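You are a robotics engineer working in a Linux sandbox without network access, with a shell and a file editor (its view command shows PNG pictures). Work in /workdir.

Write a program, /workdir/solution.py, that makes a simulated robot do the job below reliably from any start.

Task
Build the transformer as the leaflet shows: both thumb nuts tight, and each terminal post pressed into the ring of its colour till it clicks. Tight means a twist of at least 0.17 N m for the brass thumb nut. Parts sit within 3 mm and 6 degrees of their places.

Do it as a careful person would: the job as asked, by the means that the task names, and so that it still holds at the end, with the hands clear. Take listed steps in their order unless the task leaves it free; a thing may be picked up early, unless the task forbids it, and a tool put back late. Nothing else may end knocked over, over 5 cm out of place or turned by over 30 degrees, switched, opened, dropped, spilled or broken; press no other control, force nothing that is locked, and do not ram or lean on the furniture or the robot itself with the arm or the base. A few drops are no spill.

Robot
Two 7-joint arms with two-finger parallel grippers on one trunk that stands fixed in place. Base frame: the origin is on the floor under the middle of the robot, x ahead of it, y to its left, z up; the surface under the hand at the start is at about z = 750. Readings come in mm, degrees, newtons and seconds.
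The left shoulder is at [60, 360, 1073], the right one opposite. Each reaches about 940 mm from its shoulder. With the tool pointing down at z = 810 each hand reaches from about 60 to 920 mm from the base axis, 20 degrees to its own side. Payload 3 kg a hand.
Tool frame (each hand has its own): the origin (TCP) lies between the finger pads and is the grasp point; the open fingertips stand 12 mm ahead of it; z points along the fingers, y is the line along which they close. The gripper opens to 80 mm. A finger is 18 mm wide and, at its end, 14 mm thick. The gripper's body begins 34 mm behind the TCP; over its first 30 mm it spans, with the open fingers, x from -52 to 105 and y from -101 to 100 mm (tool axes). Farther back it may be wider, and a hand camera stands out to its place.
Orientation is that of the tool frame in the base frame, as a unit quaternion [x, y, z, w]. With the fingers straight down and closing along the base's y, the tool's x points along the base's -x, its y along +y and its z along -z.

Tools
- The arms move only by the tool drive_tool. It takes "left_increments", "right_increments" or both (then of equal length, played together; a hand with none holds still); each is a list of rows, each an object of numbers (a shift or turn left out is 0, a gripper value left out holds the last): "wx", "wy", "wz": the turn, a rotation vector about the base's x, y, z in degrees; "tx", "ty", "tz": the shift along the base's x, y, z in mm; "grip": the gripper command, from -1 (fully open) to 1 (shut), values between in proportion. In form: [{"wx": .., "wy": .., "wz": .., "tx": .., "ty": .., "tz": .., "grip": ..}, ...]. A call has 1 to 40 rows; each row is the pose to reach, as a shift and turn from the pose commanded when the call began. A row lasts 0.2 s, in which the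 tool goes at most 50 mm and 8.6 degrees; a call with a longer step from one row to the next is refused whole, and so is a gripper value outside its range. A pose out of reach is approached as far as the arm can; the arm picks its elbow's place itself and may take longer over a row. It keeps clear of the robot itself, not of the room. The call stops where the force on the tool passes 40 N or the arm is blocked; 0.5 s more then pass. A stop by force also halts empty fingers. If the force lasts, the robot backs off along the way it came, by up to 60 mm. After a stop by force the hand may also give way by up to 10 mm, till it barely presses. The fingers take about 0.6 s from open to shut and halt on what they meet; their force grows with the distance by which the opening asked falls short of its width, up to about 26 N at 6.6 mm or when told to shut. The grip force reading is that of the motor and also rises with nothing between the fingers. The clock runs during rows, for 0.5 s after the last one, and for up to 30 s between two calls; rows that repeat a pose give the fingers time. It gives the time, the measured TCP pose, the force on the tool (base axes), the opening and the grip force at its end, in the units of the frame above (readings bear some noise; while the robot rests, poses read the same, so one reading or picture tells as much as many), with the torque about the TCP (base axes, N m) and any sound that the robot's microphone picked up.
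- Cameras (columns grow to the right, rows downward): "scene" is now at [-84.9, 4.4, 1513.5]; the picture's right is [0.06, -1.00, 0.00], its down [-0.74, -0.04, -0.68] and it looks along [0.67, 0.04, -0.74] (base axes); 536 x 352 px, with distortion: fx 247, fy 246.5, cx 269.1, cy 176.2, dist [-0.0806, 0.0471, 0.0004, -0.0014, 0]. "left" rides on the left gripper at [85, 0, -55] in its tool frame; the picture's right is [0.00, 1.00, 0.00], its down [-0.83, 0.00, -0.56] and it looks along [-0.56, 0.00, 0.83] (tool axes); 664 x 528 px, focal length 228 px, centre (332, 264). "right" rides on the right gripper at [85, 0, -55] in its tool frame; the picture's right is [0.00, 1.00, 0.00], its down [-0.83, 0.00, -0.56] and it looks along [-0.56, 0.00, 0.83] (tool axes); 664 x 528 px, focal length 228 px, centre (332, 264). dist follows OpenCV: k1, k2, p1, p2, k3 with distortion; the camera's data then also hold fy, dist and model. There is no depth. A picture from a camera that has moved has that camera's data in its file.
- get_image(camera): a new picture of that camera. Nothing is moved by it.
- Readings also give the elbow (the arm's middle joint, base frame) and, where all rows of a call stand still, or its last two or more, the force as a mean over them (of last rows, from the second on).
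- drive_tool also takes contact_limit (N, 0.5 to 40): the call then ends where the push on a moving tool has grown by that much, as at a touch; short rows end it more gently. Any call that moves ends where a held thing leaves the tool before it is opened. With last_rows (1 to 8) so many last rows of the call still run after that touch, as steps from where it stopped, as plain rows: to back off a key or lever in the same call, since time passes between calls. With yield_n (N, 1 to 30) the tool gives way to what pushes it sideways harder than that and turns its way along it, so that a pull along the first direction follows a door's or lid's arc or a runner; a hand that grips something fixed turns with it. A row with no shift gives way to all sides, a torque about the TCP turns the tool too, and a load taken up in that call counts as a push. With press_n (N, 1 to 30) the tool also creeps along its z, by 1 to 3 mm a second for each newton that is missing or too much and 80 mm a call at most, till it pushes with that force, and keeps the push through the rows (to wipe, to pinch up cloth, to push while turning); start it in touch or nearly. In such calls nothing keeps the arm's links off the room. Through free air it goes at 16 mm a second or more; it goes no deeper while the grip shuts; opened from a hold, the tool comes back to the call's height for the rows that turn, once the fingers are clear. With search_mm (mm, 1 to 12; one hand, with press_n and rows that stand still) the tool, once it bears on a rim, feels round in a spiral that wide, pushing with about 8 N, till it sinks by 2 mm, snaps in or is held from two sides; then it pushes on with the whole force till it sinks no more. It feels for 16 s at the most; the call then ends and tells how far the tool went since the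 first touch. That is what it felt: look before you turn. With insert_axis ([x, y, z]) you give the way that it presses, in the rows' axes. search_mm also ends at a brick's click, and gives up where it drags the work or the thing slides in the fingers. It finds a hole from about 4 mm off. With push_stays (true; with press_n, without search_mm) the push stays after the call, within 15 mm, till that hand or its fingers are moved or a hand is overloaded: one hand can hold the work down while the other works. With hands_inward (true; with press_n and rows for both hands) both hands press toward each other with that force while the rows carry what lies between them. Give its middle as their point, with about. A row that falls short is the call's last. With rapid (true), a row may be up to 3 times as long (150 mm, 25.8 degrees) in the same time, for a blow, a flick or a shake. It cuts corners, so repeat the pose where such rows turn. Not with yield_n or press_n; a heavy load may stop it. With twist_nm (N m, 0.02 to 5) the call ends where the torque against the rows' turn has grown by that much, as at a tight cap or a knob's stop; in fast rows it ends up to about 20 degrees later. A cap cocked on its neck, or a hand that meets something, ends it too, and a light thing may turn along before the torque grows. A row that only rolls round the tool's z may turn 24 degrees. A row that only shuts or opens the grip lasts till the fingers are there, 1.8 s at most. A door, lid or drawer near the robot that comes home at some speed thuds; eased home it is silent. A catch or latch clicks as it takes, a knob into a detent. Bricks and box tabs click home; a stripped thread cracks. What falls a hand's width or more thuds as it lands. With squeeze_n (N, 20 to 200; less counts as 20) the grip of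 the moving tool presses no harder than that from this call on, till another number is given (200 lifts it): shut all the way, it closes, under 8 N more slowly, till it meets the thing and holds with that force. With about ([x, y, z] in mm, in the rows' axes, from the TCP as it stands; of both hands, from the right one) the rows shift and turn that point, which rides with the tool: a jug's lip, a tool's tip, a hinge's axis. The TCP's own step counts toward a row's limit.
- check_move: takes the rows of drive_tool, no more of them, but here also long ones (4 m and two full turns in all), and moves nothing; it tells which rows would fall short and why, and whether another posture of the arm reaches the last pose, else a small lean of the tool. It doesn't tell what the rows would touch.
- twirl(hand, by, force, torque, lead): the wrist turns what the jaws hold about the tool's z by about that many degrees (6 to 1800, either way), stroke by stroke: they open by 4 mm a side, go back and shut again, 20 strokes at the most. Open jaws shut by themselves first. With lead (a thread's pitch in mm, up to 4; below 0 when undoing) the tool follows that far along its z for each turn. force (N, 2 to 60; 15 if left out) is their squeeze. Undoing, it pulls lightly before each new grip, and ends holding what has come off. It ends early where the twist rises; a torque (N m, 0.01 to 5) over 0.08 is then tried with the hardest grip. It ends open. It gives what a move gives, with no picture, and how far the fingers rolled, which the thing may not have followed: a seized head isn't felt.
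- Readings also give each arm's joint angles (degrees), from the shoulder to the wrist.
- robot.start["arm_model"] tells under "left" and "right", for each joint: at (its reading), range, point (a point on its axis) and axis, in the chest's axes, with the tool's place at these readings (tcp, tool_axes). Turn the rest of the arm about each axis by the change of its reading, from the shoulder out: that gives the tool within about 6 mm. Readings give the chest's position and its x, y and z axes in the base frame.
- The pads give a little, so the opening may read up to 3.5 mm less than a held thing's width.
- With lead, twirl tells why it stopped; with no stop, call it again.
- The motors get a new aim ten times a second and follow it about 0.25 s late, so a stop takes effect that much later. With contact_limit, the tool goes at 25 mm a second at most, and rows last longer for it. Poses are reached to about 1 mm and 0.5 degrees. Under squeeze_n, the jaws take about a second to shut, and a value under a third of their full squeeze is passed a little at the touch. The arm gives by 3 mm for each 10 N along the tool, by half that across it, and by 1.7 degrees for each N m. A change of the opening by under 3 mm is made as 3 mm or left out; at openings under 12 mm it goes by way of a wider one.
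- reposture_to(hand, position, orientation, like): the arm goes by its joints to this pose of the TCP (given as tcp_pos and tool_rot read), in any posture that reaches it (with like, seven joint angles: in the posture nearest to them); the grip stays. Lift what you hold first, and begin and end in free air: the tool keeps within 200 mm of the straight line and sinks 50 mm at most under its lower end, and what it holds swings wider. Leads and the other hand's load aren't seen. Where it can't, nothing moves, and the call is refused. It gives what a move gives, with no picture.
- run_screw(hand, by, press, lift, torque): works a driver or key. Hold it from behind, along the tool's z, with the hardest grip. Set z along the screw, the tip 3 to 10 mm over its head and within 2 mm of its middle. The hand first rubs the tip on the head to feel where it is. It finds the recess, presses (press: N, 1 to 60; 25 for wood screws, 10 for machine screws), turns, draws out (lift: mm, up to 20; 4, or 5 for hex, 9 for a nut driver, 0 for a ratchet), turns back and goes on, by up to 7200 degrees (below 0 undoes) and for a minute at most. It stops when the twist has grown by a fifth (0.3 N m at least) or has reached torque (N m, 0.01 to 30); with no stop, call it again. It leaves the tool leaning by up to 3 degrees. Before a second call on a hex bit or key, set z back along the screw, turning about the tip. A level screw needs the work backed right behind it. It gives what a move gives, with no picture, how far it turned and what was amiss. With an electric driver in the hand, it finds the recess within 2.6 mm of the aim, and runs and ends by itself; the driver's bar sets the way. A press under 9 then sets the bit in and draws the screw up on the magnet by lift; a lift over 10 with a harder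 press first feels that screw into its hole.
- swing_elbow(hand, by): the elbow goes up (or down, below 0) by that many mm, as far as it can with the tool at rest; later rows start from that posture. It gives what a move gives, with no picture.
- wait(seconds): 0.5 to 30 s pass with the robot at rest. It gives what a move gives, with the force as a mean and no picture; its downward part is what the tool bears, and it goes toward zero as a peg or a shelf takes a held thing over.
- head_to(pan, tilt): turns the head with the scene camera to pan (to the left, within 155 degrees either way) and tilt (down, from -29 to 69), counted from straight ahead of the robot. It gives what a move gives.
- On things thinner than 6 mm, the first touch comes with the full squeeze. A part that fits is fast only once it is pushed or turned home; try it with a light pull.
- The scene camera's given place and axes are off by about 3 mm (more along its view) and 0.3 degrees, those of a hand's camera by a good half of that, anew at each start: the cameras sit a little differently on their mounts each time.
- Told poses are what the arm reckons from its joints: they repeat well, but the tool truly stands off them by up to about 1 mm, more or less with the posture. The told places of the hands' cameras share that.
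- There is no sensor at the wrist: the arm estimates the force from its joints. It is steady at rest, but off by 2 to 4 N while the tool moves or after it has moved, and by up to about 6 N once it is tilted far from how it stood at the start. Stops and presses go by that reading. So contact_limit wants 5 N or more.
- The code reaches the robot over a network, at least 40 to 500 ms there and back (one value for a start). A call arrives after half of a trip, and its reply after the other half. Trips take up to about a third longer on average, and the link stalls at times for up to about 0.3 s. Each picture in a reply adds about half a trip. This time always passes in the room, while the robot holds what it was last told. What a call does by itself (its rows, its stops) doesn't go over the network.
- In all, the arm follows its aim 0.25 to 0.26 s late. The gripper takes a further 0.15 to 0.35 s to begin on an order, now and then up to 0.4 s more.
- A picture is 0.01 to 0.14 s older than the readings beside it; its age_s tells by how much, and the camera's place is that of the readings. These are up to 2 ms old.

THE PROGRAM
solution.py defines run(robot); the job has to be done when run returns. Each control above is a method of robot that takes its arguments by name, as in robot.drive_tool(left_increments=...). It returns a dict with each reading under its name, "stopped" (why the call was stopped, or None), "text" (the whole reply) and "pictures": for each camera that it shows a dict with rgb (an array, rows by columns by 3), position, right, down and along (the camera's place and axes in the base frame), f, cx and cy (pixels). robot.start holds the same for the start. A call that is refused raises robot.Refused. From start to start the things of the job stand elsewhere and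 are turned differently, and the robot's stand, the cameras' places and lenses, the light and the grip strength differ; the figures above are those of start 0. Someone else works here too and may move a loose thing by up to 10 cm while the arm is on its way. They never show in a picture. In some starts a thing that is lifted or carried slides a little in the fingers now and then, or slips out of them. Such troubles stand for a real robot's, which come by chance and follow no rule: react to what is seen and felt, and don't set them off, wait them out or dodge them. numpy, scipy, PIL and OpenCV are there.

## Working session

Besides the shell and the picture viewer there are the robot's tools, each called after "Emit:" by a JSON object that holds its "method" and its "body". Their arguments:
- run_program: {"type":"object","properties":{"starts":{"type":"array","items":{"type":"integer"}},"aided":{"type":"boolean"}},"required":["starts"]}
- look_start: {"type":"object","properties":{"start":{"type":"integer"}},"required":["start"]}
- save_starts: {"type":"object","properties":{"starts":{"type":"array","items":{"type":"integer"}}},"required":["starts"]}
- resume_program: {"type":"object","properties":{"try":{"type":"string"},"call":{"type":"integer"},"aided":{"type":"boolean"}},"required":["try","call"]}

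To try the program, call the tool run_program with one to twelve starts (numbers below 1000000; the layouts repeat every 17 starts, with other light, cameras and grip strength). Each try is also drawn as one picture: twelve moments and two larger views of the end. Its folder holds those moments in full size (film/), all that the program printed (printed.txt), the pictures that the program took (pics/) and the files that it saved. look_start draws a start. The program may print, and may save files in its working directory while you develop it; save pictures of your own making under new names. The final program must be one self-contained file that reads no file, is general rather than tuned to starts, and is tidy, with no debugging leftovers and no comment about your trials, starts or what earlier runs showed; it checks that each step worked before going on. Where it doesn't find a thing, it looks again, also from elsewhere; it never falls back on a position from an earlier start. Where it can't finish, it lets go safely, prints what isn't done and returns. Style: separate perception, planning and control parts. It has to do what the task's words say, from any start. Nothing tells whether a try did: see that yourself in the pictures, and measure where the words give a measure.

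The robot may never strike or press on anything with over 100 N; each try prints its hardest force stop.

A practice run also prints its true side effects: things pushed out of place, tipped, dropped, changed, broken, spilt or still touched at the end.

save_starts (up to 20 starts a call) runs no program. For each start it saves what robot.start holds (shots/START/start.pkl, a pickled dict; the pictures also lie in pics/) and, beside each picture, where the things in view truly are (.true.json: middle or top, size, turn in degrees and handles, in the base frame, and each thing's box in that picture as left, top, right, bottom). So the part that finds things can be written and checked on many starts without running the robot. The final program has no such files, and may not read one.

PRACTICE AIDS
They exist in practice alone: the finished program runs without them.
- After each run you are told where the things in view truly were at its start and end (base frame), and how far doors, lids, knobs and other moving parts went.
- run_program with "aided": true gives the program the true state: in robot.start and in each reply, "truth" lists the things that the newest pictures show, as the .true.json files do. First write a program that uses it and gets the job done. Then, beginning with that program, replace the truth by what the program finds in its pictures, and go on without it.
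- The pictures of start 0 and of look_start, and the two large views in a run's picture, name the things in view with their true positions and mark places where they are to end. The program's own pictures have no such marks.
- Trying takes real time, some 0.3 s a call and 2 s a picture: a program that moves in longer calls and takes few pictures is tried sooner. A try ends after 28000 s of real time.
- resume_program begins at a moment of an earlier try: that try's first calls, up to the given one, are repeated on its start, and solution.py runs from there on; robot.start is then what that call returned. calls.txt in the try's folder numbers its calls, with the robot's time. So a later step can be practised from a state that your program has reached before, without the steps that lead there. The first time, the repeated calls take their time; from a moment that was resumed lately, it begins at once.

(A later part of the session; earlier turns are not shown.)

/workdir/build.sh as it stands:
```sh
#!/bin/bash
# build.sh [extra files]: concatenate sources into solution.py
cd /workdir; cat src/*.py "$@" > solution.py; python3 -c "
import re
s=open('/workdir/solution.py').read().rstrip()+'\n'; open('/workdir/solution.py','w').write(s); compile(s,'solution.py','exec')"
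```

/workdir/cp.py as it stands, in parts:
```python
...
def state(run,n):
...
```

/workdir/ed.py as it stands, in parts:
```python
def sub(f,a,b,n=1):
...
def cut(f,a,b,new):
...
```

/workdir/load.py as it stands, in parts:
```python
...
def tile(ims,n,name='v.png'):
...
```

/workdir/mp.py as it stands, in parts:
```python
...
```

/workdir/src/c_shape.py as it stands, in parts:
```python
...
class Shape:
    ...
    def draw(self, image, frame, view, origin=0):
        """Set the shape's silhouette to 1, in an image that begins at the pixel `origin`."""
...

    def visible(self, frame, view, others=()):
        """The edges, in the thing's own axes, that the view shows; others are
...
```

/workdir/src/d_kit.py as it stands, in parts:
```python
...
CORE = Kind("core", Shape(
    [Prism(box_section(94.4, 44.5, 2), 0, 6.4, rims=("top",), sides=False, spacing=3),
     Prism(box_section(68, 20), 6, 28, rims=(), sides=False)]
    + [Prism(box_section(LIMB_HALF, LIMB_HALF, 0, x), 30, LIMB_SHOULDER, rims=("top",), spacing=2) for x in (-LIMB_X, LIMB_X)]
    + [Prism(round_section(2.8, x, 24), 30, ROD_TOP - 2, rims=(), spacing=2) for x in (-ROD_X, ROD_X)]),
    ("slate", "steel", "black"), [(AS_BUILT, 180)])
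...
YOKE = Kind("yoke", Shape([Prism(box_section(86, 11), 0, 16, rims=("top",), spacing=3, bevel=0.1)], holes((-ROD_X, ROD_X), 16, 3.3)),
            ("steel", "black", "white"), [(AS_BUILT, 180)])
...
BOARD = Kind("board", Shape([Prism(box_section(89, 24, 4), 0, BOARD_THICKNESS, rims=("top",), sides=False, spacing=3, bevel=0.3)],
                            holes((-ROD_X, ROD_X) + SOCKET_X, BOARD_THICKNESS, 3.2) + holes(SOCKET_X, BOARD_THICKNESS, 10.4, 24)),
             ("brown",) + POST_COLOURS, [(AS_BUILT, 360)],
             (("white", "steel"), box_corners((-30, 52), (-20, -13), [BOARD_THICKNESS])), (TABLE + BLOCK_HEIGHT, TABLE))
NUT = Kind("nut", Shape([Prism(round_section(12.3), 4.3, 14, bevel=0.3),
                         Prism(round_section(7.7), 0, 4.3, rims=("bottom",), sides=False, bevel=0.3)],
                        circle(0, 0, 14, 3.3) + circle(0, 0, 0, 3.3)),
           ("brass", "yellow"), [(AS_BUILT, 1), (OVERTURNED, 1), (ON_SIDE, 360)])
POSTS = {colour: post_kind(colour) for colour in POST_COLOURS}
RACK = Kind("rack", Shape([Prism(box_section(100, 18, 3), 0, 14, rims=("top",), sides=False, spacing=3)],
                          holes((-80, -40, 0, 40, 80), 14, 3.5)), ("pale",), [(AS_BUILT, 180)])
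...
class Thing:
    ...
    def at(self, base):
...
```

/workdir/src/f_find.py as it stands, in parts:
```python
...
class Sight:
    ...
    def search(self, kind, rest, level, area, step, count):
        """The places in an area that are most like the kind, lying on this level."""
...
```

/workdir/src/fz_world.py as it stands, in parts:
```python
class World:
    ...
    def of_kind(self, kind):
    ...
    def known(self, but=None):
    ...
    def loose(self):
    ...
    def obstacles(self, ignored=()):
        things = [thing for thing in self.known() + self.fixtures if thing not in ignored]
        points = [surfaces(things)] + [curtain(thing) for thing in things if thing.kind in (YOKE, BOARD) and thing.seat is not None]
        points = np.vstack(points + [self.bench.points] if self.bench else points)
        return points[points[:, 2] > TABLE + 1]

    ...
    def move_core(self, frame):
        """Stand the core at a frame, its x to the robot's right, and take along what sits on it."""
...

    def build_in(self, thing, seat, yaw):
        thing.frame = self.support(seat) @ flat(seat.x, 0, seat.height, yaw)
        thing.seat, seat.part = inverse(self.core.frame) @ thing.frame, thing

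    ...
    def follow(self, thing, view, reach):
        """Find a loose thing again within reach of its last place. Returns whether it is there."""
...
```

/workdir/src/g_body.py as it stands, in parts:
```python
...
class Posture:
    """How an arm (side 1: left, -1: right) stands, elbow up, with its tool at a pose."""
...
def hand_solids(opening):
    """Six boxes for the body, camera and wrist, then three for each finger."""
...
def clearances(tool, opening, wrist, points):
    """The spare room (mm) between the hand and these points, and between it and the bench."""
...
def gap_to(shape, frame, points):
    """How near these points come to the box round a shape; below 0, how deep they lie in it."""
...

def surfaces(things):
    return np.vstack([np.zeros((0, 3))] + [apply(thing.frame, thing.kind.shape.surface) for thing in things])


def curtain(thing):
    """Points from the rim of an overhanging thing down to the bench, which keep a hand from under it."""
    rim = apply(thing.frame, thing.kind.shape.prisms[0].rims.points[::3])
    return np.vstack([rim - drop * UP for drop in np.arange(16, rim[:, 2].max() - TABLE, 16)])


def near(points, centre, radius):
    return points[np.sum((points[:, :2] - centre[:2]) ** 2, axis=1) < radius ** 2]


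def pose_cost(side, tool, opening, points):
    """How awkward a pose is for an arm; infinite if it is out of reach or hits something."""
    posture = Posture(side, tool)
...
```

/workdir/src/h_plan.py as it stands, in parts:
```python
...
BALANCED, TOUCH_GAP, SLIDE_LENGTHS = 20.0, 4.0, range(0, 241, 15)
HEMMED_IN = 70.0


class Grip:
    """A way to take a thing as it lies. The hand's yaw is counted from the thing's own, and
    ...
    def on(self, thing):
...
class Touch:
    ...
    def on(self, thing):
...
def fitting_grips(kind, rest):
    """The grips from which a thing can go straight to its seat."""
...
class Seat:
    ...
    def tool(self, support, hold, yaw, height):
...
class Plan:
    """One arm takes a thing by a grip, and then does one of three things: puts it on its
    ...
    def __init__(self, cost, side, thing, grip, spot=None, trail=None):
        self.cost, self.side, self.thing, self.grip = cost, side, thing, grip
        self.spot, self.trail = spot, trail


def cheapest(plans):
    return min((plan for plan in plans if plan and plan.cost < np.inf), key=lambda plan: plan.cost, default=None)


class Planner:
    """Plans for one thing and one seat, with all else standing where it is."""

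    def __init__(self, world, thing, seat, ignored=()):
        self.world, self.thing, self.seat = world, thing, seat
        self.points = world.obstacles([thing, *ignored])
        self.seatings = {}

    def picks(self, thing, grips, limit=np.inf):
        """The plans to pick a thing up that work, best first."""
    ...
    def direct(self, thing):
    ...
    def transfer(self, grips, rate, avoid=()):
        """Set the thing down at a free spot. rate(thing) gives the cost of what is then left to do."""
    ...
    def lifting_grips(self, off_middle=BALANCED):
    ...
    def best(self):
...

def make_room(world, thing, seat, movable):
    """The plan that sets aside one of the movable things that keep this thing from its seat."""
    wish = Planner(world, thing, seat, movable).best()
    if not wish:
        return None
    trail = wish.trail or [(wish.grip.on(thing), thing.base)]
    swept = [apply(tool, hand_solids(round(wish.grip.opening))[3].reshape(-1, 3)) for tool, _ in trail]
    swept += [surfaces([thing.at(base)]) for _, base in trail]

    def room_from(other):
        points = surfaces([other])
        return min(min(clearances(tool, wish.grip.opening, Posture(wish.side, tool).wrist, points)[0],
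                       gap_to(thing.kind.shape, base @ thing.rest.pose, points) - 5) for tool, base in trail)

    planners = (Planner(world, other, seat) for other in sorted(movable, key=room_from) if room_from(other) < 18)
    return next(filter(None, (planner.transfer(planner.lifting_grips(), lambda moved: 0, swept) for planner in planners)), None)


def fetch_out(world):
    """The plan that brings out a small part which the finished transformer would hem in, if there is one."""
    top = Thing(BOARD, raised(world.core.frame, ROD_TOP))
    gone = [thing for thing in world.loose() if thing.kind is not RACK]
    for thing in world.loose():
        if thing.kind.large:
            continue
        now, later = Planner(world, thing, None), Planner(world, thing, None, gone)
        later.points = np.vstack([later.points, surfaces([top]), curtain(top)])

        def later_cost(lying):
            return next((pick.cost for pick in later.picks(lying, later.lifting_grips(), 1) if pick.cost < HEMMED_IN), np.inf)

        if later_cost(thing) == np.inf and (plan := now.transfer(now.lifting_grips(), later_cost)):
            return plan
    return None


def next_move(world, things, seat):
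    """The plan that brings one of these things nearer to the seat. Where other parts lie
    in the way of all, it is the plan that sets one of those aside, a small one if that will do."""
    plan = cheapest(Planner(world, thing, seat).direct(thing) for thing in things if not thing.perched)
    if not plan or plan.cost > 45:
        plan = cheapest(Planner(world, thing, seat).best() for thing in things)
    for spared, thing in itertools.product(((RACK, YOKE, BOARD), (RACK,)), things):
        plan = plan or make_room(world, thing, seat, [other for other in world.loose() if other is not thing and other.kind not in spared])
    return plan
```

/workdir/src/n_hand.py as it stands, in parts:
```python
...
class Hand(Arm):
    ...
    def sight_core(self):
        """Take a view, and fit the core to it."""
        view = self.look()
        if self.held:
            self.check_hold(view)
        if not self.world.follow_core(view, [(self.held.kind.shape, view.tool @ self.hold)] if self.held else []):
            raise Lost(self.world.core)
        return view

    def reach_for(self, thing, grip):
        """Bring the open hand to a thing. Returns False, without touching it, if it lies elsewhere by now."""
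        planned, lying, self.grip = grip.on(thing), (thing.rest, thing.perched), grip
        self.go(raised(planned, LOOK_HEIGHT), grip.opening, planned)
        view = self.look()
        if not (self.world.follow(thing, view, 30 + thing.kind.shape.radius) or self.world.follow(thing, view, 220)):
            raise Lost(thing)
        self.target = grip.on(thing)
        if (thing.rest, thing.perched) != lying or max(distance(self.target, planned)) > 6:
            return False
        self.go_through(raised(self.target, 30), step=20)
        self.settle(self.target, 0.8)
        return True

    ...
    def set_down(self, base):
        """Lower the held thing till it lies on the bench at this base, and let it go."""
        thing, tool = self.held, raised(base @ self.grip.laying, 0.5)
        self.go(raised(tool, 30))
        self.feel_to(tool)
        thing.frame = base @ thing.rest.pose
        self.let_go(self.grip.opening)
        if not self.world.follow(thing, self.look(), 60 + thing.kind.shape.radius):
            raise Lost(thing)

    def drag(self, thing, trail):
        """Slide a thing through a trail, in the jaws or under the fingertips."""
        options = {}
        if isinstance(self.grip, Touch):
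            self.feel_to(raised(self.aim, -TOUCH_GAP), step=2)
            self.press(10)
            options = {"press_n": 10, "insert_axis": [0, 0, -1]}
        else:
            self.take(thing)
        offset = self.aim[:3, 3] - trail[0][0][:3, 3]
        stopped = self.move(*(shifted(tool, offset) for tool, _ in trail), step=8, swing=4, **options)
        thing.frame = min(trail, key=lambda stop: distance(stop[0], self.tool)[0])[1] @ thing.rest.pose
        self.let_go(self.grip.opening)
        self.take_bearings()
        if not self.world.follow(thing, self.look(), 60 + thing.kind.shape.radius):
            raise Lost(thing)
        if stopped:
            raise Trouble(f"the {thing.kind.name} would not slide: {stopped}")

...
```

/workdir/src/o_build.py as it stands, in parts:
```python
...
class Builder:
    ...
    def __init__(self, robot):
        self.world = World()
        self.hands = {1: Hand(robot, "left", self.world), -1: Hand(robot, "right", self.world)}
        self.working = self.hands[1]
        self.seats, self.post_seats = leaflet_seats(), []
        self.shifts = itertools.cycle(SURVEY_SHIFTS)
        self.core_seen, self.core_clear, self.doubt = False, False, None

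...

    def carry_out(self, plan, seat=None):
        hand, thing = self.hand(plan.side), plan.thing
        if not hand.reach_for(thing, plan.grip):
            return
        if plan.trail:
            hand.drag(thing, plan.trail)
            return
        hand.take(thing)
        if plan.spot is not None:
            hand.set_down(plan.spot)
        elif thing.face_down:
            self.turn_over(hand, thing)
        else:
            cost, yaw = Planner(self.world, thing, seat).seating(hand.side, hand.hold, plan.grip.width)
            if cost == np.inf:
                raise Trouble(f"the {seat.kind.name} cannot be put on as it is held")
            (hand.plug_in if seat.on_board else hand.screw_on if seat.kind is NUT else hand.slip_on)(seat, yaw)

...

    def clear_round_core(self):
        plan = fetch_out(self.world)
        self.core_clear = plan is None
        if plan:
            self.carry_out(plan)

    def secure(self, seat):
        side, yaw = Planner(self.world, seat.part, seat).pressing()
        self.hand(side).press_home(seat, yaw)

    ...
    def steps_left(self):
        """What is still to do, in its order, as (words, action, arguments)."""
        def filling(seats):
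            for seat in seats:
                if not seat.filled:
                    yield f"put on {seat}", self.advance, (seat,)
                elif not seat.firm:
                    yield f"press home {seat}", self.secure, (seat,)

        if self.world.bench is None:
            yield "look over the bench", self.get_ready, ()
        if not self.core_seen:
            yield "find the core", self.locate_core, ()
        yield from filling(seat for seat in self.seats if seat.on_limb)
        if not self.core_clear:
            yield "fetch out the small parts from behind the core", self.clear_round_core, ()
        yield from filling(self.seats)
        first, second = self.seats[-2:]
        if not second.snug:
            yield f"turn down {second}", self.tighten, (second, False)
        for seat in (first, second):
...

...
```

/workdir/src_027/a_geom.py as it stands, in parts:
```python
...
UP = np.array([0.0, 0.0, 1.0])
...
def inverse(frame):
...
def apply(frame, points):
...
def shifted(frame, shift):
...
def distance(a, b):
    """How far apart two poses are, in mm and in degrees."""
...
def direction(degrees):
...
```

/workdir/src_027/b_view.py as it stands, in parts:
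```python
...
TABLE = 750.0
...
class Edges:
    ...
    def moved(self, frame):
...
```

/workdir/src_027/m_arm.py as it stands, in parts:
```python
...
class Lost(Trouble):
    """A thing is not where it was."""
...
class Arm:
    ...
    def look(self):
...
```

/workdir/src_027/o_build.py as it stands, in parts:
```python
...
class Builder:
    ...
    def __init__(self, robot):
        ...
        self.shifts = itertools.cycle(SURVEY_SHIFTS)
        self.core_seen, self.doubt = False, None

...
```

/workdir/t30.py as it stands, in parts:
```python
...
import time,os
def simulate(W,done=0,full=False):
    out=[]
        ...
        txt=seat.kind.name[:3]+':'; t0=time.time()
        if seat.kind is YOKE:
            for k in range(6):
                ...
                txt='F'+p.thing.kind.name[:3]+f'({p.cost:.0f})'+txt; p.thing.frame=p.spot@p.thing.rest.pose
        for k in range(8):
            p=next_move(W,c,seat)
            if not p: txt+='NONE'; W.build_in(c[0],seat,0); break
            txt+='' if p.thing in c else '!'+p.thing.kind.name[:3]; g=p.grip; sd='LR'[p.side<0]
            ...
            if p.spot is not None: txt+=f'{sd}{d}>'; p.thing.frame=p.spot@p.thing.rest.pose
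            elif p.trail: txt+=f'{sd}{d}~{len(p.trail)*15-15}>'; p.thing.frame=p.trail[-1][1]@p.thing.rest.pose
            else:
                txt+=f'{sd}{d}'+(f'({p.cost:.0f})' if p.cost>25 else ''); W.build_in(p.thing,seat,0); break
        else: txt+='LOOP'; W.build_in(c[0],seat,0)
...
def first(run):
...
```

```bash
cd /workdir && cat > t41.py <<'E'
from t30 import *
w=state('027_start16',first('027_start16'))[0]
b=w.of_kind(POSTS['blue'])[0]
rest=surfaces(t for t in w.known() if t is not b); R=[]
for side in (1,-1):
  for yaw,lean,skew,roll,gap in itertools.product((0,90,180,270),range(-60,31,6),(0,-15,15,-28,28,-40,40),(0,-6,6,-12,12,-18,18),(3,)):
    g=Grip(b.kind,b.rest,yaw,lean,skew,roll,0,gap)
    T=g.on(b); po=Posture(side,T)
    if po.stretch>735 or g.bite<1: continue
    r=[clearances(T,g.opening,po.wrist,x)[0] for x in (w.bench.points,rest,surfaces([b]))]+[clearances(T,g.opening,po.wrist,rest)[1]]
    R.append((min(min(r),714-po.stretch),f'{side} y{yaw} l{lean} s{skew} r{roll} bite {g.bite:.1f} strain {po.strain:.0f} stretch {po.stretch:.0f} roll {po.roll:.0f} bend {po.bend:.0f} {np.array(r)} wrist {po.wrist}'))
for r in sorted(R,reverse=True)[:14]: print(r[1])
E
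time OMP_NUM_THREADS=1 python3 t41.py
```

```text
-1 y180 l-54 s-28 r18 bite 2.0 strain 17 stretch 708 roll 92 bend 51 [-4.   -3.08  0.13 -3.89] wrist [ 727.16 -181.52  914.17]
-1 y180 l-54 s-15 r6 bite 9.4 strain inf stretch 717 roll 82 bend 56 [-4.    6.2   1.37 -1.56] wrist [ 736.79 -189.5   908.34]
-1 y180 l-48 s0 r-12 bite 6.4 strain inf stretch 716 roll 63 bend 55 [-4.    0.9  -0.08  3.45] wrist [ 736.6  -180.58  918.93]
-1 y180 l-48 s-28 r18 bite 2.0 strain 23 stretch 713 roll 101 bend 53 [-4.   -1.02  0.07  0.36] wrist [ 732.8  -178.49  921.4 ]
-1 y180 l-48 s-15 r6 bite 9.4 strain inf stretch 718 roll 89 bend 57 [-4.    2.75  1.45  3.51] wrist [ 738.5  -181.96  916.93]
-1 y180 l-42 s-28 r18 bite 2.0 strain inf stretch 719 roll 110 bend 57 [-4.    3.64 -0.19  3.56] wrist [ 739.81 -177.6   927.03]
-1 y180 l-54 s0 r-18 bite 3.2 strain 23 stretch 712 roll 50 bend 54 [-4.   -4.   -0.85 -5.1 ] wrist [ 732.89 -187.71  911.38]
-1 y0 l30 s-40 r-18 bite 1.4 strain inf stretch 718 roll -52 bend 55 [-4.   -5.48 -0.45  3.55] wrist [ 736.03 -156.12  940.92]
-1 y180 l-30 s-40 r18 bite 1.4 strain inf stretch 718 roll 128 bend 55 [-4.   -5.48 -0.45  3.55] wrist [ 736.03 -156.12  940.92]
-1 y180 l-54 s0 r-12 bite 6.4 strain inf stretch 720 roll 63 bend 61 [-4.   -2.87 -0.11 -1.23] wrist [ 740.56 -197.33  904.86]
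-1 y0 l-36 s40 r6 bite 9.0 strain inf stretch 721 roll -84 bend 58 [ 3.91 -4.    2.4   3.5 ] wrist [685.96 -31.56 932.71]
-1 y180 l-54 s-15 r0 bite 13.0 strain 20 stretch 710 roll 73 bend 51 [-4.   -6.76  1.98 -2.37] wrist [ 727.57 -178.91  908.83]
-1 y90 l-36 s-40 r0 bite 13.0 strain inf stretch 721 roll -95 bend 56 [ 3.8  -2.49  0.16  3.5 ] wrist [684.98 -30.98 929.2 ]
-1 y180 l24 s28 r-12 bite 5.6 strain inf stretch 721 roll 101 bend 57 [ 0.   -6.54  0.92  3.47] wrist [697.88 -48.97 945.43]
real	0m9.427s
user	0m9.266s
sys	0m0.114s
```

```bash
cd /workdir && grep -l RESUME *.py; cat devlib.py | head -30; ls x*.py; grep -n "RESUME" x*.py t*.py | head
```

```text
dev.py
solution.py
import numpy as np, cv2, pickle
from scipy.spatial.transform import Rotation as Rot
def RD(yaw=0,pitch=0,roll=0):
    # tool down, closing along y; pitch>0 tips the fingers forward
    return Rot.from_euler('z',yaw,degrees=True)*Rot.from_euler('y',-pitch,degrees=True)*Rot.from_euler('x',roll,degrees=True)*Rot.from_quat([0,1,0,0])
class Dev:
    def __init__(s,robot):
        s.r=robot; s.last=robot.start; s.shots=[]
        s.p={h:np.array(robot.start[h+'_tcp_pos']) for h in('left','right')}
        s.R={h:Rot.from_quat(robot.start[h+'_tool_rot']) for h in('left','right')}
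    def go(s,h,p,R=None,grip=None,step=45,ang=8,hold=0,**kw):
        p=np.array(p,float); R=s.R[h] if R is None else R
        d=p-s.p[h]; w=(R*s.R[h].inv()).as_rotvec(degrees=True)
        n=int(max(1,np.ceil(np.linalg.norm(d)/step),np.ceil(np.linalg.norm(w)/ang)))
        rows=[]
        for i in list(range(1,n+1))+[n]*hold:
            f=i/n; r=dict(zip(('tx','ty','tz','wx','wy','wz'),map(float,np.r_[d*f,w*f])))
            if grip is not None: r['grip']=grip
            rows.append(r)
        o=s.r.drive_tool(**{h+'_increments':rows},**kw); s.last=o
        if o['stopped'] or kw.get('press_n'):
            s.p[h]=np.array(o[h+'_tcp_pos']); s.R[h]=Rot.from_quat(o[h+'_tool_rot'])
        else: s.p[h]=p; s.R[h]=R
        if getattr(s,'v',0) or o['stopped']: print('go',h,p.round(1),'->',o[h+'_tcp_pos'],o[h+'_tool_rot'],'F',o[h+'_contact_force'],'open',o[h+'_opening'],o[h+'_finger_force'],o['stopped'],'t',o['time'],list(o['pictures']))
        return o
    def shot(s,c):
        o=s.r.get_image(camera=c); s.shots.append((c,{k:v for k,v in o.items()})); return o
    def save(s,n='shots.pkl'):
        pickle.dump(s.shots,open(n,'wb'))
x1.py
x2.py
x3.py
x4.py
x5.py
x6.py
xcommon.py
xs.py
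```

```bash
cd /workdir && cat > rs.py <<'E'
# rs.py RUN n : writes resume.py for the state at ADVANCE after #n (n>0: at picture n); prints the call number to resume at
import sys,pickle,zlib,base64,re
run,n=sys.argv[1],int(sys.argv[2])
S,bare=pickle.load(open(f'/workdir/runs/{run}/states.pkl','rb'))
st=S[-n] if -n in S else S[n]
open('/workdir/resume.py','w').write('\nRESUME = %r\n'%base64.b64encode(zlib.compress(pickle.dumps((n,st,bare)))).decode())
log=open(f'/workdir/runs/{run}/log.txt').read()
t=[m.group(2) for m in re.finditer(r'#(\d+) t(\d+)',log) if int(m.group(1))<=n][-1]; print('time',t)
print([l for l in open(f'/workdir/runs/{run}/calls.txt') if re.search(rf'\b{t}\.\d|\b{int(t)-1}\.[5-9]',l)][:6])
E
python3 - <<'E'
from ed import *
cut('h','def fetch_out(world):','def next_move(','')
sub('h','HEMMED_IN = 70.0\n','')
cut('h','def make_room(',None,'''def make_room(world, thing, seat, movable):
    """The plan that sets aside one of the movable things that keep this thing from its seat."""
    wish = Planner(world, thing, seat, movable).best()
    if not wish:
        return None
    rooms = {other: wish.room(surfaces([other])) for other in movable}
    planners = (Planner(world, other, seat) for other in sorted(movable, key=rooms.get) if rooms[other] < 18)
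    return next(filter(None, (planner.transfer(planner.lifting_grips(), lambda moved: 0, wish.swept()) for planner in planners)), None)


def shift_core(world, thing, seat):
    """The plan that slides the core, by the part on top of it, out of the way to a thing."""
    built = world.built()
    handle = max((part for part in built if part.kind.large), key=lambda part: part.frame[2, 3])
    wish = handle is not world.core and Planner(world, thing, seat, built).best()
    if not wish:
        return None
    tower, others, core = surfaces(built), world.obstacles(built), world.core.frame
    least_gap = min(5.0, gap_to(CORE.shape, core, others) - 0.5)

    def works(pick, shift):
        return (abs(core[1, 3] + shift[1]) < 170 and core[0, 3] + shift[0] > 500
                and gap_to(CORE.shape, shifted(core, shift), others) >= least_gap
                and pose_cost(pick.side, shifted(pick.grip.on(handle), shift), pick.grip.opening, others) < np.inf)

    plans = []
    picks = Planner(world, handle, seat).picks(handle, fitting_grips(handle.kind, handle.rest), 3)[:3]
    for pick, bearing in itertools.product(picks, range(0, 360, 30)):
        trail = []
        for shift in itertools.takewhile(functools.partial(works, pick), np.outer(SLIDE_LENGTHS, direction(bearing))):
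            trail.append((shifted(pick.grip.on(handle), shift), shifted(handle.base, shift)))
            if len(trail) > 2 and wish.room(tower + shift) > 12:
                plans.append(Plan(pick.cost + norm(shift * (1.5, 1, 0)) / 4, pick.side, handle, pick.grip, trail=trail))
                break
    return cheapest(plans)


def next_move(world, things, seat):
    """The plan that brings one of these things nearer to the seat. Where none can be got at, it is
    the plan that sets another part aside, a small one if that will do, or else shifts the core."""
    plan = cheapest(Planner(world, thing, seat).direct(thing) for thing in things if not thing.perched)
    if not plan or plan.cost > 45:
        plan = cheapest(Planner(world, thing, seat).best() for thing in things)
    for spared, thing in itertools.product(((RACK, YOKE, BOARD), (RACK,)), things):
        plan = plan or make_room(world, thing, seat, [other for other in world.loose() if other is not thing and other.kind not in spared])
    return plan or cheapest(shift_core(world, thing, seat) for thing in things)
''')
sub('h','''        self.spot, self.trail = spot, trail
''','''        self.spot, self.trail = spot, trail

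    @property
    def stops(self):
        return self.trail or [(self.grip.on(self.thing), self.thing.base)]

    def swept(self):
        """Points of the hand and of the thing, wherever the plan has them on the bench."""
        hand = hand_solids(round(self.grip.opening))[3].reshape(-1, 3)
        return [points for tool, base in self.stops for points in (apply(tool, hand), surfaces([self.thing.at(base)]))]

    def room(self, points):
        """How much room these points leave to the hand and to the thing."""
        return min(min(clearances(tool, self.grip.opening, Posture(self.side, tool).wrist, points)[0],
                       gap_to(self.thing.kind.shape, base @ self.thing.rest.pose, points) - 5) for tool, base in self.stops)
''')
cut('g','def surfaces(things):','def near(','''def curtain(thing):
    """Points from the rim of an overhanging thing down to the bench, which keep a hand from under it."""
    rim = apply(thing.frame, thing.kind.shape.prisms[0].rims.points[::3])
    return np.vstack([rim - drop * UP for drop in np.arange(16, rim[:, 2].max() - TABLE, 16)])


def surfaces(things):
    return np.vstack([np.zeros((0, 3))] + [apply(thing.frame, thing.kind.shape.surface) for thing in things]
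                     + [curtain(thing) for thing in things if thing.kind in (YOKE, BOARD) and thing.seat is not None])


''')
cut('fz','''        things = [thing for thing in self.known() + self.fixtures if''','''        return points[points''','''        points = surfaces([thing for thing in self.known() + self.fixtures if thing not in ignored])
        points = np.vstack([points, self.bench.points]) if self.bench else points
''')
sub('fz','''    def build_in(''','''    def slide(self, thing, base):
        """Note where a thing was slid to; one that is built in has taken the core along."""
        thing.frame = base @ thing.rest.pose
        if thing.seat is not None:
            self.move_core(thing.frame @ inverse(thing.seat))

    def build_in(''')
sub('n','''        view = self.look()
        if not (self.world.follow(thing, view, 30 + thing.kind.shape.radius) or self.world.follow(thing, view, 220)):
            raise Lost(thing)
''','''        self.sight(thing)
''')
sub('n','''    def reach_for(''','''    def sight(self, thing):
        """Take a view, and find in it a thing that should lie close by."""
        if thing.seat is not None:
            self.sight_core()
            return
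        view = self.look()
        if not any(self.world.follow(thing, view, reach) for reach in (30 + thing.kind.shape.radius, 220)):
            raise Lost(thing)

    def reach_for(''')
sub('n','''        if not self.world.follow(thing, self.look(), 60 + thing.kind.shape.radius):
            raise Lost(thing)
''','''        self.sight(thing)
''',2)
sub('n','''        thing.frame = min(trail, key=lambda stop: distance(stop[0], self.tool)[0])[1] @ thing.rest.pose
''','''        self.world.slide(thing, min(trail, key=lambda stop: distance(stop[0], self.tool)[0])[1])
''')
# builder: back to one method
cut('o','    def clear_round_core(self):','    def secure(','')
sub('o','self.core_seen, self.core_clear, self.doubt = False, False, None','self.core_seen, self.doubt = False, None')
cut('o','        yield from filling(seat for seat','        yield from filling(self.seats)','')
sub('o','''    def carry_out(self, plan, seat=None):''','''    def carry_out(self, plan, seat):''')
s=open('/workdir/t30.py').read()
a=s.index("        if seat.kind is YOKE:"); b=s.index("        for k in range(8)")
s=s[:a]+s[b:]
s=s.replace("p.thing.frame=p.trail[-1][1]@p.thing.rest.pose","txt+=f'{(p.trail[-1][1]-p.trail[0][1])[:2,3].round()}'*(p.thing.seat is not None); W.slide(p.thing,p.trail[-1][1])")
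s=s.replace("W.build_in(c[0],seat,0)","put(W,c[0],seat)").replace("W.build_in(p.thing,seat,0)","put(W,p.thing,seat)")
s=s.replace("def simulate","def put(W,t,seat): W.build_in(t,seat,0); t.rest=t.kind.rests[0]\ndef simulate")
open('/workdir/t30.py','w').write(s)
E
time OMP_NUM_THREADS=1 python3 t30.py 027_start16 015_start0
```

```text
027_start16 red:Rl-22>Rl-50 yel:Rl-50(44) gre:Ll-15s-28>Rl-50 blu:!boaR~120>[-60. 104.]Ry90l-30>Rl-50[20s]
015_start0 boa:Ra-10g2(43) yel:Ll-15s-28r12>Rl-50[9s] gre:Ly90l15s28r-6>Rl-50[20s]
real	1m10.534s
user	1m5.673s
sys	0m4.613s
```

```bash
cd /workdir && ./build.sh dev.py && python3 lint.py
```

```text
undefined set()
unused names set()
unused attrs set()
foreign attrs ['T', 'accumulate', 'append', 'argmax', 'as_euler', 'as_matrix', 'as_quat', 'as_rotvec', 'astype', 'check_move', 'drive_tool', 'fromkeys', 'get', 'get_image', 'group', 'insert', 'inv', 'items', 'join', 'max', 'mean', 'min', 'query', 'ravel', 'reposture_to', 'reshape', 'solve', 'start', 'sum', 'swing_elbow', 'tolist', 'values']
long lines 0 lines 2254
```

Emit:
{"method": "run_program", "body": {"starts": [16,0], "aided": true}}

```text
start 16: the program ran to its end; ended at 1472 s after 664 calls; force stops 0; side effects: none; picture: runs/028_start16/film.png
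truly, at the start (base frame, mm): transformer core middle [698.0, -30.0, 820.0], turned -90.0 degrees; green spacer middle [546.0, -155.0, 755.0], turned 61.0 degrees; green spacer middle [744.0, 232.0, 755.0], turned -39.0 degrees; bare copper coil middle [650.0, 377.0, 762.0], turned 67.0 degrees; bare copper coil middle [811.0, 313.0, 762.0], turned 107.0 degrees; green spacer middle [487.0, 345.0, 755.0], turned -17.0 degrees; green spacer middle [784.0, 115.0, 755.0], turned -36.0 degrees; taped coil middle [505.0, 157.0, 760.0], turned -65.0 degrees; taped coil middle [628.0, 177.0, 760.0], turned 148.0 degrees; core yoke middle [537.0, 16.0, 758.0], turned 153.0 degrees; porcelain sleeve middle [542.0, -446.0, 757.0], turned 2.0 degrees; porcelain sleeve middle [638.0, -319.0, 757.0], turned 78.0 degrees; terminal board middle [768.0, -277.0, 766.0], turned -88.0 degrees; brass thumb nut middle [621.0, -253.0, 757.0], turned 135.0 degrees; brass thumb nut middle [636.0, -188.0, 757.0], turned 155.0 degrees; green terminal post middle [597.0, -73.0, 757.0], turned -102.0 degrees
truly, at the end (base frame, mm): transformer core middle [697.0, 113.0, 820.0], turned -91.0 degrees; green spacer middle [697.0, 77.0, 783.0], turned 89.0 degrees; green spacer middle [697.0, 148.0, 783.0], turned -1.0 degrees; bare copper coil middle [697.0, 78.0, 800.0], turned -91.0 degrees; bare copper coil middle [697.0, 148.0, 800.0], turned -1.0 degrees; green spacer middle [697.0, 78.0, 817.0], turned -91.0 degrees; green spacer middle [698.0, 148.0, 817.0], turned -1.0 degrees; taped coil middle [697.0, 78.0, 832.0], turned -91.0 degrees; taped coil middle [698.0, 148.0, 832.0], turned -1.0 degrees; core yoke middle [697.0, 112.0, 853.0], turned 89.0 degrees; porcelain sleeve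 middle [696.0, 36.0, 868.0], turned 69.0 degrees; terminal board middle [697.0, 112.0, 879.0], turned -91.0 degrees; brass thumb nut middle [698.0, 189.0, 890.0], turned -31.0 degrees; brass thumb nut middle [695.0, 37.0, 890.0], turned 30.0 degrees; green terminal post middle [697.0, 90.0, 888.0], turned -54.0 degrees; black terminal post middle [698.0, 156.0, 888.0], turned -59.0 degrees
The transformer is built: both nuts are tight and all five posts have clicked home.

start 0: the program ran to its end; ended at 2043 s after 918 calls; force stops 0; side effects: none; picture: runs/028_start0/film.png
truly, at the start (base frame, mm): transformer core middle [648.0, 70.0, 820.0], turned -90.0 degrees; green spacer middle [519.0, 54.0, 755.0], turned 163.0 degrees; green spacer middle [604.0, 451.0, 755.0], turned 80.0 degrees; bare copper coil middle [440.0, 293.0, 762.0], turned -12.0 degrees; bare copper coil middle [561.0, 286.0, 762.0], turned -32.0 degrees; green spacer middle [703.0, 446.0, 755.0], turned 32.0 degrees; green spacer middle [552.0, 155.0, 755.0], turned 72.0 degrees; taped coil middle [468.0, 374.0, 760.0], turned -138.0 degrees; taped coil middle [465.0, 172.0, 760.0], turned -140.0 degrees; core yoke middle [765.0, 194.0, 758.0], turned 93.0 degrees; porcelain sleeve middle [585.0, -148.0, 757.0], turned 4.0 degrees; porcelain sleeve middle [531.0, -223.0, 757.0], turned -112.0 degrees; terminal board middle [708.0, -162.0, 766.0], turned -91.0 degrees; brass thumb nut middle [425.0, -211.0, 757.0], turned -24.0 degrees; brass thumb nut middle [782.0, -71.0, 757.0], turned -67.0 degrees; green terminal post middle [737.0, 36.0, 757.0], turned -92.0 degrees
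truly, at the end (base frame, mm): transformer core middle [648.0, 70.0, 820.0], turned -90.0 degrees; green spacer middle [647.0, 104.0, 817.0], turned 90.0 degrees; green spacer middle [648.0, 35.0, 817.0], turned -90.0 degrees; bare copper coil middle [648.0, 35.0, 800.0], turned 90.0 degrees; bare copper coil middle [647.0, 105.0, 800.0], turned -90.0 degrees; green spacer middle [647.0, 105.0, 783.0], turned -90.0 degrees; green spacer middle [648.0, 35.0, 783.0], turned 180.0 degrees; taped coil middle [647.0, 35.0, 832.0], turned 90.0 degrees; taped coil middle [647.0, 104.0, 832.0], turned 90.0 degrees; core yoke middle [647.0, 69.0, 853.0], turned 90.0 degrees; porcelain sleeve middle [647.0, -6.0, 868.0], turned 10.0 degrees; terminal board middle [648.0, 70.0, 879.0], turned -90.0 degrees; brass thumb nut middle [648.0, 146.0, 890.0], turned 59.0 degrees; brass thumb nut middle [647.0, -6.0, 890.0], turned -56.0 degrees; green terminal post middle [737.0, 36.0, 757.0], turned -92.0 degrees; black terminal post middle [648.0, 114.0, 888.0], turned -45.0 degrees
Stopped: there is no way to get at a yellow post. Not done: put on the yellow post; put on the green post; put on the blue post
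```

```bash
cd /workdir && ./ev 028_start16 | head -20; grep -n -A22 "TAKE.*board" runs/028_start16/log.txt | tail -26 | cut -c1-170; echo; ./ev 028_start0 | head -20; grep -E "TAKE.*post|DOWN|DRAG" runs/028_start0/log.txt
```

```text
SURVEY missing []
 #53 t94 r 20r [ 588.4 -150.2 795.2] F [-2.2 1.1 1. ] op 39.0 STOP stopped in row 10 (right hand): the held thing left the tool
TROUBLE the right arm was stopped: stopped in row 10 (right hand): the held thing left the tool; the commanded pose is now the measured one
 #193 t318 l 16r [658.5 143.6 810.3] F [-0.7 -0.6 0.2] op 0.0 STOP stopped in row 6 (left hand): the held thing left the tool
TROUBLE the left arm was stopped: stopped in row 6 (left hand): the held thing left the tool; the commanded pose is now the measured one
 #301 t481 r 16r [546.1 -80. 870.3] F [-0.9 -1.8 2. ] op 0.0 STOP stopped in row 8 (right hand): the held thing left the tool heard: thud
TROUBLE the right arm was stopped: stopped in row 8 (right hand): the held thing left the tool; the commanded pose is now the measured one
 follow nut 43 True q0.90 [ 530.3 -120.1 750. ] -0.4 rest1 TRUE[0.7 0.1 0. ] tilt180
 follow nut 43 True q0.69 [ 571.9 -170.1 750. ] 26.0 rest2 TRUE[ 1. -4.8 0.8] tilt90
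 follow nut 43 True q0.62 [ 572.6 -172.9 750. ] 26.1 rest1 TRUE[-0.6 -0.1 6. ] tilt90
 follow nut 43 True q0.66 [ 571.1 -171.3 750. ] 24.8 rest2 TRUE[ 1.8 -3.6 0.8] tilt90
 follow nut 43 True q0.62 [ 571.6 -171. 750. ] 26.5 rest2 TRUE[ 1.4 -3.9 0.8] tilt90
 follow nut 43 True q0.82 [ 565.9 -176.7 750. ] -150.0 rest1 TRUE[-0.9 1.7 0. ] tilt180
 follow nut 43 True q0.87 [ 565. -175.7 750. ] -149.7 rest1 TRUE[-0. 0.7 0. ] tilt180
 follow nut 43 True q0.70 [ 569.1 -172. 750. ] 28.3 rest2 TRUE[ 1.9 -3.9 0.8] tilt90
 follow nut 43 True q0.60 [ 569.2 -172.5 750. ] 31.4 rest2 TRUE[ 1.9 -3.4 0.8] tilt90
 follow nut 43 True q0.79 [ 566.3 -178. 750. ] -150.3 rest1 TRUE[-0.3 2. 0. ] tilt180
 follow nut 43 True q0.92 [ 565.5 -177. 750. ] -150.5 rest1 TRUE[0.5 1. 0. ] tilt180
 follow nut 43 True q0.71 [ 554.9 -179.1 750. ] 29.7 rest2 TRUE[ 2.2 -4.8 0.8] tilt90
 follow nut 43 True q0.63 [ 555.3 -180.1 750. ] 30.7 rest2 TRUE[ 1.8 -3.7 0.8] tilt90
436- height 125.0 (seat 125.0 entry 141.0)
437-  #292 t469 r 1r  [698.7 -31.1 889.5] F [-1.9 -0.3  1.2] op 57.0 
--
864:TAKE left board [700.6 -31.6 875. ] -90.3 yaw180 l0.0 s0.0 r0.0 a0 g7 
865-  #617 t1390 l 28r  [700.2 -31.1 943.4] F [-0.5 -0.3  0.8] op 61.4 
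866-  #618 image left
867- core True q0.94 [699.4 -30.8 750. ] -90.1
868-  #619 t1392 l 2r  [699.6 -30.8 918.6] F [-0.1 -0.9  0.6] op 61.4 
869-  #620 t1393 l 6r {'contact_limit': 14.0} [699.  -30.6 887.9] F [-0.7  0.4  1. ] op 61.4 
870- settled err [-0.4  0.2 -0.6] off [0. 0. 0.]
871-DRAG to [700.6 118.4 875. ] -90.3
872-  #621 t1395 l 1r  [699.6 -31.  888.7] F [-0.7 -0.5  0.7] op 47.4 
873-  #622 t1400 l 21r  [697.4 113.3 888.2] F [ -2.7 -14.2  -0.1] op 47.4 
874-  #623 t1401 l 1r  [697.4 113.1 888.2] F [-1.  -2.  -0.1] op 62.4 
875-  #624 t1403 l 4r  [699.6 119.7 943.6] F [-0.9  0.3  0.2] op 62.4 
876-  #625 image left
877- core True q0.87 [697.2 112.6 750. ] -90.9
878-ADVANCE after #625 the blue post
879-  #627 t1409 l 22r  [ 469.2  520.3 1070.5] F [-0.2 -1.5  0.1] op 62.4 
880-TAKE right blue post [842.2 -44.7 750. ] -86.3 yaw90 l-30 s0 r0 a0 g7 
881-  #629 t1415 r 22r  [801.1 -90.6 795.3] F [-2.6 -2.   0.2] op 44.5 
882-  #630 t1416 r 4r  [840.2 -39.8 821.1] F [ 1.  -2.3 -0.1] op 44.5 
883-  #631 image right
884- follow blue post 50 True q0.84 [842.8 -44.8 750. ] -89.5 rest0
885-  #632 t1418 r 2r  [840.9 -39.1 796.1] F [ 1.6 -2.7  0.9] op 44.5 
886-  #633 t1419 r 6r {'contact_limit': 14.0} [840.8 -39.1 766.1] F [ 0.2 -1.2  1.6] op 44.5 

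SURVEY missing []
 resists False
TROUBLE the black post does not show in the jaws as it was taken
 follow yellow post 50 False q0.81 [783.6 71.4 750. ] -107.9 rest0
SURVEY yellow post q0.56 missing []
TROUBLE there is no way to get at a yellow post
SURVEY yellow post q0.56 missing []
TROUBLE there is no way to get at a yellow post
SURVEY yellow post q0.56 missing []
TROUBLE there is no way to get at a yellow post
SURVEY yellow post q0.56 missing []
TROUBLE there is no way to get at a yellow post
SURVEY yellow post q0.56 missing []
TROUBLE there is no way to get at a yellow post
SURVEY yellow post q0.56 missing []
TROUBLE there is no way to get at a yellow post
SURVEY yellow post q0.56 missing []
TROUBLE there is no way to get at a yellow post
SURVEY yellow post q0.56 missing []
TROUBLE there is no way to get at a yellow post
DOWN [490.  25. 750.] 0.0
DOWN [490. 150. 750.] -15.0
TAKE right black post [ 811.1 -159.   750. ] 85.0 yaw0 l-15 s0 r0 a0 g7 
DOWN [515. -50. 750.] -150.0
TAKE left black post [517.8 -55.7 750. ] -149.4 yaw180 l-50.0 s0.0 r0.0 a0.0 g7.0 
DOWN [515. -50. 750.] -165.0
TAKE right black post [513.4 -45.9 750. ] -164.1 yaw180 l-50.0 s0.0 r0.0 a0.0 g7.0 
TAKE right red post [ 664.5 -328.4  750. ] 139.4 yaw0 l0 s0 r0 a0 g7 
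DOWN [515. -50. 750.] -75.0
TAKE right red post [516.6 -50.6 750. ] -70.0 yaw180 l-50.0 s0.0 r0.0 a0.0 g7.0 
TAKE right red post [516.7 -50.5 750. ] -76.7 yaw180 l-50.0 s0.0 r0.0 a0.0 g7.0 
TAKE left yellow post [783.6  71.4 750. ] -107.9 yaw0 l-15 s-28 r12 a0 g7 
```

```bash
cd /workdir && grep -n -A22 "TAKE left yellow" runs/028_start0/log.txt | cut -c1-200; grep -n -B12 -A3 "black post does not show" runs/028_start0/log.txt | cut -c1-200; grep -n -E "TAKE.*nut|follow nut|TROUBLE|DOWN" runs/028_start16/log.txt | cut -c1-130 | sed -n '5,70p'
```

```text
723:TAKE left yellow post [783.6  71.4 750. ] -107.9 yaw0 l-15 s-28 r12 a0 g7 
724-  #527 t1465 l 25r  [783.4  72.  826.4] F [0.3 1.  0.8] op 36.6 
725-  #528 image left
726- follow yellow post 50 False q0.81 [783.6  71.4 750. ] -107.9 rest0
727- follow yellow post 220 True q0.56 [906.7  20.4 750. ] -132.0 rest0
728-ADVANCE after #528 the yellow post
729-  #530 t1477 l 25r  [ 469.2  519.6 1070.1] F [-0.4  0.3 -2.4] op 36.6 
730-  #531 t1479 l 3r  [429.2 469.9 980.3] F [-0.1  0.3 -0.5] op 80.1 
731-  #532 image left
732-  #533 t1482 l 7r  [690.  470.  980.1] F [-0.1 -0.6 -0.1] op 80.1 
733-  #534 image left
734-  #535 t1484 l 7r  [670.1 199.9 980.1] F [-0.6 -0.5 -0.8] op 80.1 
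735-  #536 image left
736-  #537 t1487 l 6r  [430.7 199.2 979.7] F [ 0.7  0.4 -0.2] op 80.1 
737-  #538 image left
738-  #539 t1490 l 9r  [ 470.2  519.6 1069.8] F [-0.4 -1.1 -0.4] op 80.1 
739-  #540 t1492 r 5r  [ 428.9 -350.2  980.2] F [0.8 0.4 1.7] op 79.9 
740-  #541 image right
741-  #542 t1495 r 7r  [ 689.4 -349.8  980. ] F [0.9 0.  0. ] op 79.9 
742-  #543 image right
743-  #544 t1498 r 8r  [669.8 -71.2 980.7] F [ 1.4 -0.8  1.2] op 79.9 
744-  #545 image right
745-  #546 t1501 r 6r  [429.6 -70.2 980.2] F [ 1.8 -0.5  0.5] op 79.9 
606-TAKE left black post [517.8 -55.7 750. ] -149.4 yaw180 l-50.0 s0.0 r0.0 a0.0 g7.0 
607-  #440 t1304 l 22r  [515.5 -57.2 821.4] F [ 0.1  0.2 -2. ] op 28.4 
608-  #441 image left
609- follow black post 50 True q0.76 [518.1 -54.3 750. ] -150.6 rest0
610-  #442 t1305 l 2r  [515.5 -55.4 796.3] F [ 0.6  1.3 -0.3] op 28.4 
611-  #443 t1307 l 6r {'contact_limit': 14.0} [516.1 -55.4 766.6] F [ 0.4  0.4 -2.6] op 28.4 
612- settled err [0.3 0.2 0.5] off [0. 0. 0.]
613-  #444 t1308 l 1r  [516.  -55.3 766.4] F [ 0.4  0.5 -2.8] op 13.8 
614-OVER x-44.0 yaw0
615-  #446 t1314 l 19r  [647.8 123.3 970.5] F [ 1.3  0.6 -0.7] op 13.8 
616-  #447 image left
617- hold q0.35 [ 0.7 -0.2 15.6] d[-0.  -0.2  0.2] [ 0. -0.  0.]
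618:TROUBLE the black post does not show in the jaws as it was taken
619-CLEAR [647.8 123.3 970.5]
620-  #448 t1315 l 1r  [647.7 123.6 970.2] F [ 1.   0.8 -0.7] op 13.8 
621-  #449 t1316 l 1r  [648.1 123.9 980.7] F [ 1.5 -0.2 -1.4] op 13.8 
440:TAKE right nut [ 635.1 -188.2  750. ] 0.3 yaw270 l0.0 s0.0 r0.0 a0 g7 
443: follow nut 43 True q0.89 [ 637.  -189.2  750. ] 0.5 rest0 TRUE[-1.   1.2  0. ] tilt0
450:TROUBLE the right arm was stopped: stopped in row 8 (right hand): the held thing left the tool; the commanded pose is now the 
460:TAKE right nut [ 619.8 -253.4  750. ] -1.5 yaw330 l0.0 s0.0 r0.0 a0 g7 
463: follow nut 43 True q0.87 [ 622.6 -254.3  750. ] -1.9 rest0 TRUE[-1.6  1.3  0. ] tilt0
483:TAKE right nut [ 529.1 -119.5  750. ] -0.3 yaw60 l-50 s0.0 r0.0 a0.0 g7.0 
486: follow nut 43 True q0.90 [ 530.3 -120.1  750. ] -0.4 rest1 TRUE[0.7 0.1 0. ] tilt180
493:DOWN [ 565. -175.  750.] -120.0
500: follow nut 43 True q0.69 [ 571.9 -170.1  750. ] 26.0 rest2 TRUE[ 1.  -4.8  0.8] tilt90
502:TAKE right nut [ 571.9 -170.1  750. ] 26.0 yaw90 l-50 s0.0 r0.0 a0.0 g7.0 
506: follow nut 43 True q0.62 [ 572.6 -172.9  750. ] 26.1 rest1 TRUE[-0.6 -0.1  6. ] tilt90
508:TAKE right nut [ 572.6 -172.9  750. ] 26.1 yaw30 l-50 s0.0 r0.0 a0.0 g7.0 
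511: follow nut 43 True q0.66 [ 571.1 -171.3  750. ] 24.8 rest2 TRUE[ 1.8 -3.6  0.8] tilt90
513:TAKE right nut [ 571.1 -171.3  750. ] 24.8 yaw90 l-50 s0.0 r0.0 a0.0 g7.0 
516: follow nut 43 True q0.62 [ 571.6 -171.   750. ] 26.5 rest2 TRUE[ 1.4 -3.9  0.8] tilt90
521:DOWN [ 565. -175.  750.] -150.0
528: follow nut 43 True q0.82 [ 565.9 -176.7  750. ] -150.0 rest1 TRUE[-0.9  1.7  0. ] tilt180
530:TAKE right nut [ 565.9 -176.7  750. ] -150.0 yaw210 l-50 s0.0 r0.0 a0.0 g7.0 
534: follow nut 43 True q0.87 [ 565.  -175.7  750. ] -149.7 rest1 TRUE[-0.   0.7  0. ] tilt180
539:DOWN [ 565. -175.  750.] 90.0
546: follow nut 43 True q0.70 [ 569.1 -172.   750. ] 28.3 rest2 TRUE[ 1.9 -3.9  0.8] tilt90
548:TAKE right nut [ 569.1 -172.   750. ] 28.3 yaw90 l-50 s0.0 r0.0 a0.0 g7.0 
552: follow nut 43 True q0.60 [ 569.2 -172.5  750. ] 31.4 rest2 TRUE[ 1.9 -3.4  0.8] tilt90
557:DOWN [ 565. -175.  750.] -150.0
564: follow nut 43 True q0.79 [ 566.3 -178.   750. ] -150.3 rest1 TRUE[-0.3  2.   0. ] tilt180
566:TAKE right nut [ 566.3 -178.   750. ] -150.3 yaw210 l-50 s0.0 r0.0 a0.0 g7.0 
570: follow nut 43 True q0.92 [ 565.5 -177.   750. ] -150.5 rest1 TRUE[0.5 1.  0. ] tilt180
575:DOWN [ 565. -175.  750.] 90.0
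582: follow nut 43 True q0.71 [ 554.9 -179.1  750. ] 29.7 rest2 TRUE[ 2.2 -4.8  0.8] tilt90
584:TAKE right nut [ 554.9 -179.1  750. ] 29.7 yaw90 l-50 s0.0 r0.0 a0.0 g7.0 
588: follow nut 43 True q0.63 [ 555.3 -180.1  750. ] 30.7 rest2 TRUE[ 1.8 -3.7  0.8] tilt90
593:DOWN [ 565. -175.  750.] -150.0
595:TROUBLE the right arm was stopped: stopped in row 10 (right hand): the held thing left the tool; the commanded pose is now the
605:TAKE right nut [ 572.8 -197.8  750. ] -0.1 yaw330 l0.0 s0.0 r0.0 a0 g7 
608: follow nut 43 True q0.89 [ 575.  -197.9  750. ] -0.5 rest0 TRUE[-1.   0.9  0. ] tilt0
729:DOWN [ 565. -200.  750.] -60.0
820:DOWN [540. -50. 750.] -105.0
889:DOWN [540.  75. 750.] 165.0
```

```bash
cd /workdir && cat > t45.py <<'E'
from t30 import *
ims=[]
v,w,_,_=view('028_start0',528); t=w.of_kind(POSTS['yellow'])[0]
im=draw(v,[t.kind.shape.visible(t.frame,v).moved(t.frame)],pad=400,z=0.8); ims.append(im)
v,w,h,hold=view('028_start0',447); f=v.tool@hold
ims.append(draw(v,[h.kind.shape.visible(f,v).moved(f)],pad=40,size=420))
for n in (343,347):
  pass
L=open('runs/028_start16/log.txt').read().split('\n')
for line in (500,516):
    n=[int(m.group(1)) for l in L[:line] for m in [re.search(r'#(\d+) image',l)] if m][-1]
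    v,w,_,_=view('028_start16',n); t=[x for x in w.of_kind(NUT) if x.seat is None][0]; w.follow(t,v,43); print(n)
    ims.append(draw(v,[t.kind.shape.visible(t.frame,v).moved(t.frame)],pad=20,size=420))
tile(ims,2)
E
OMP_NUM_THREADS=1 python3 t45.py
```

```text
338
348
```

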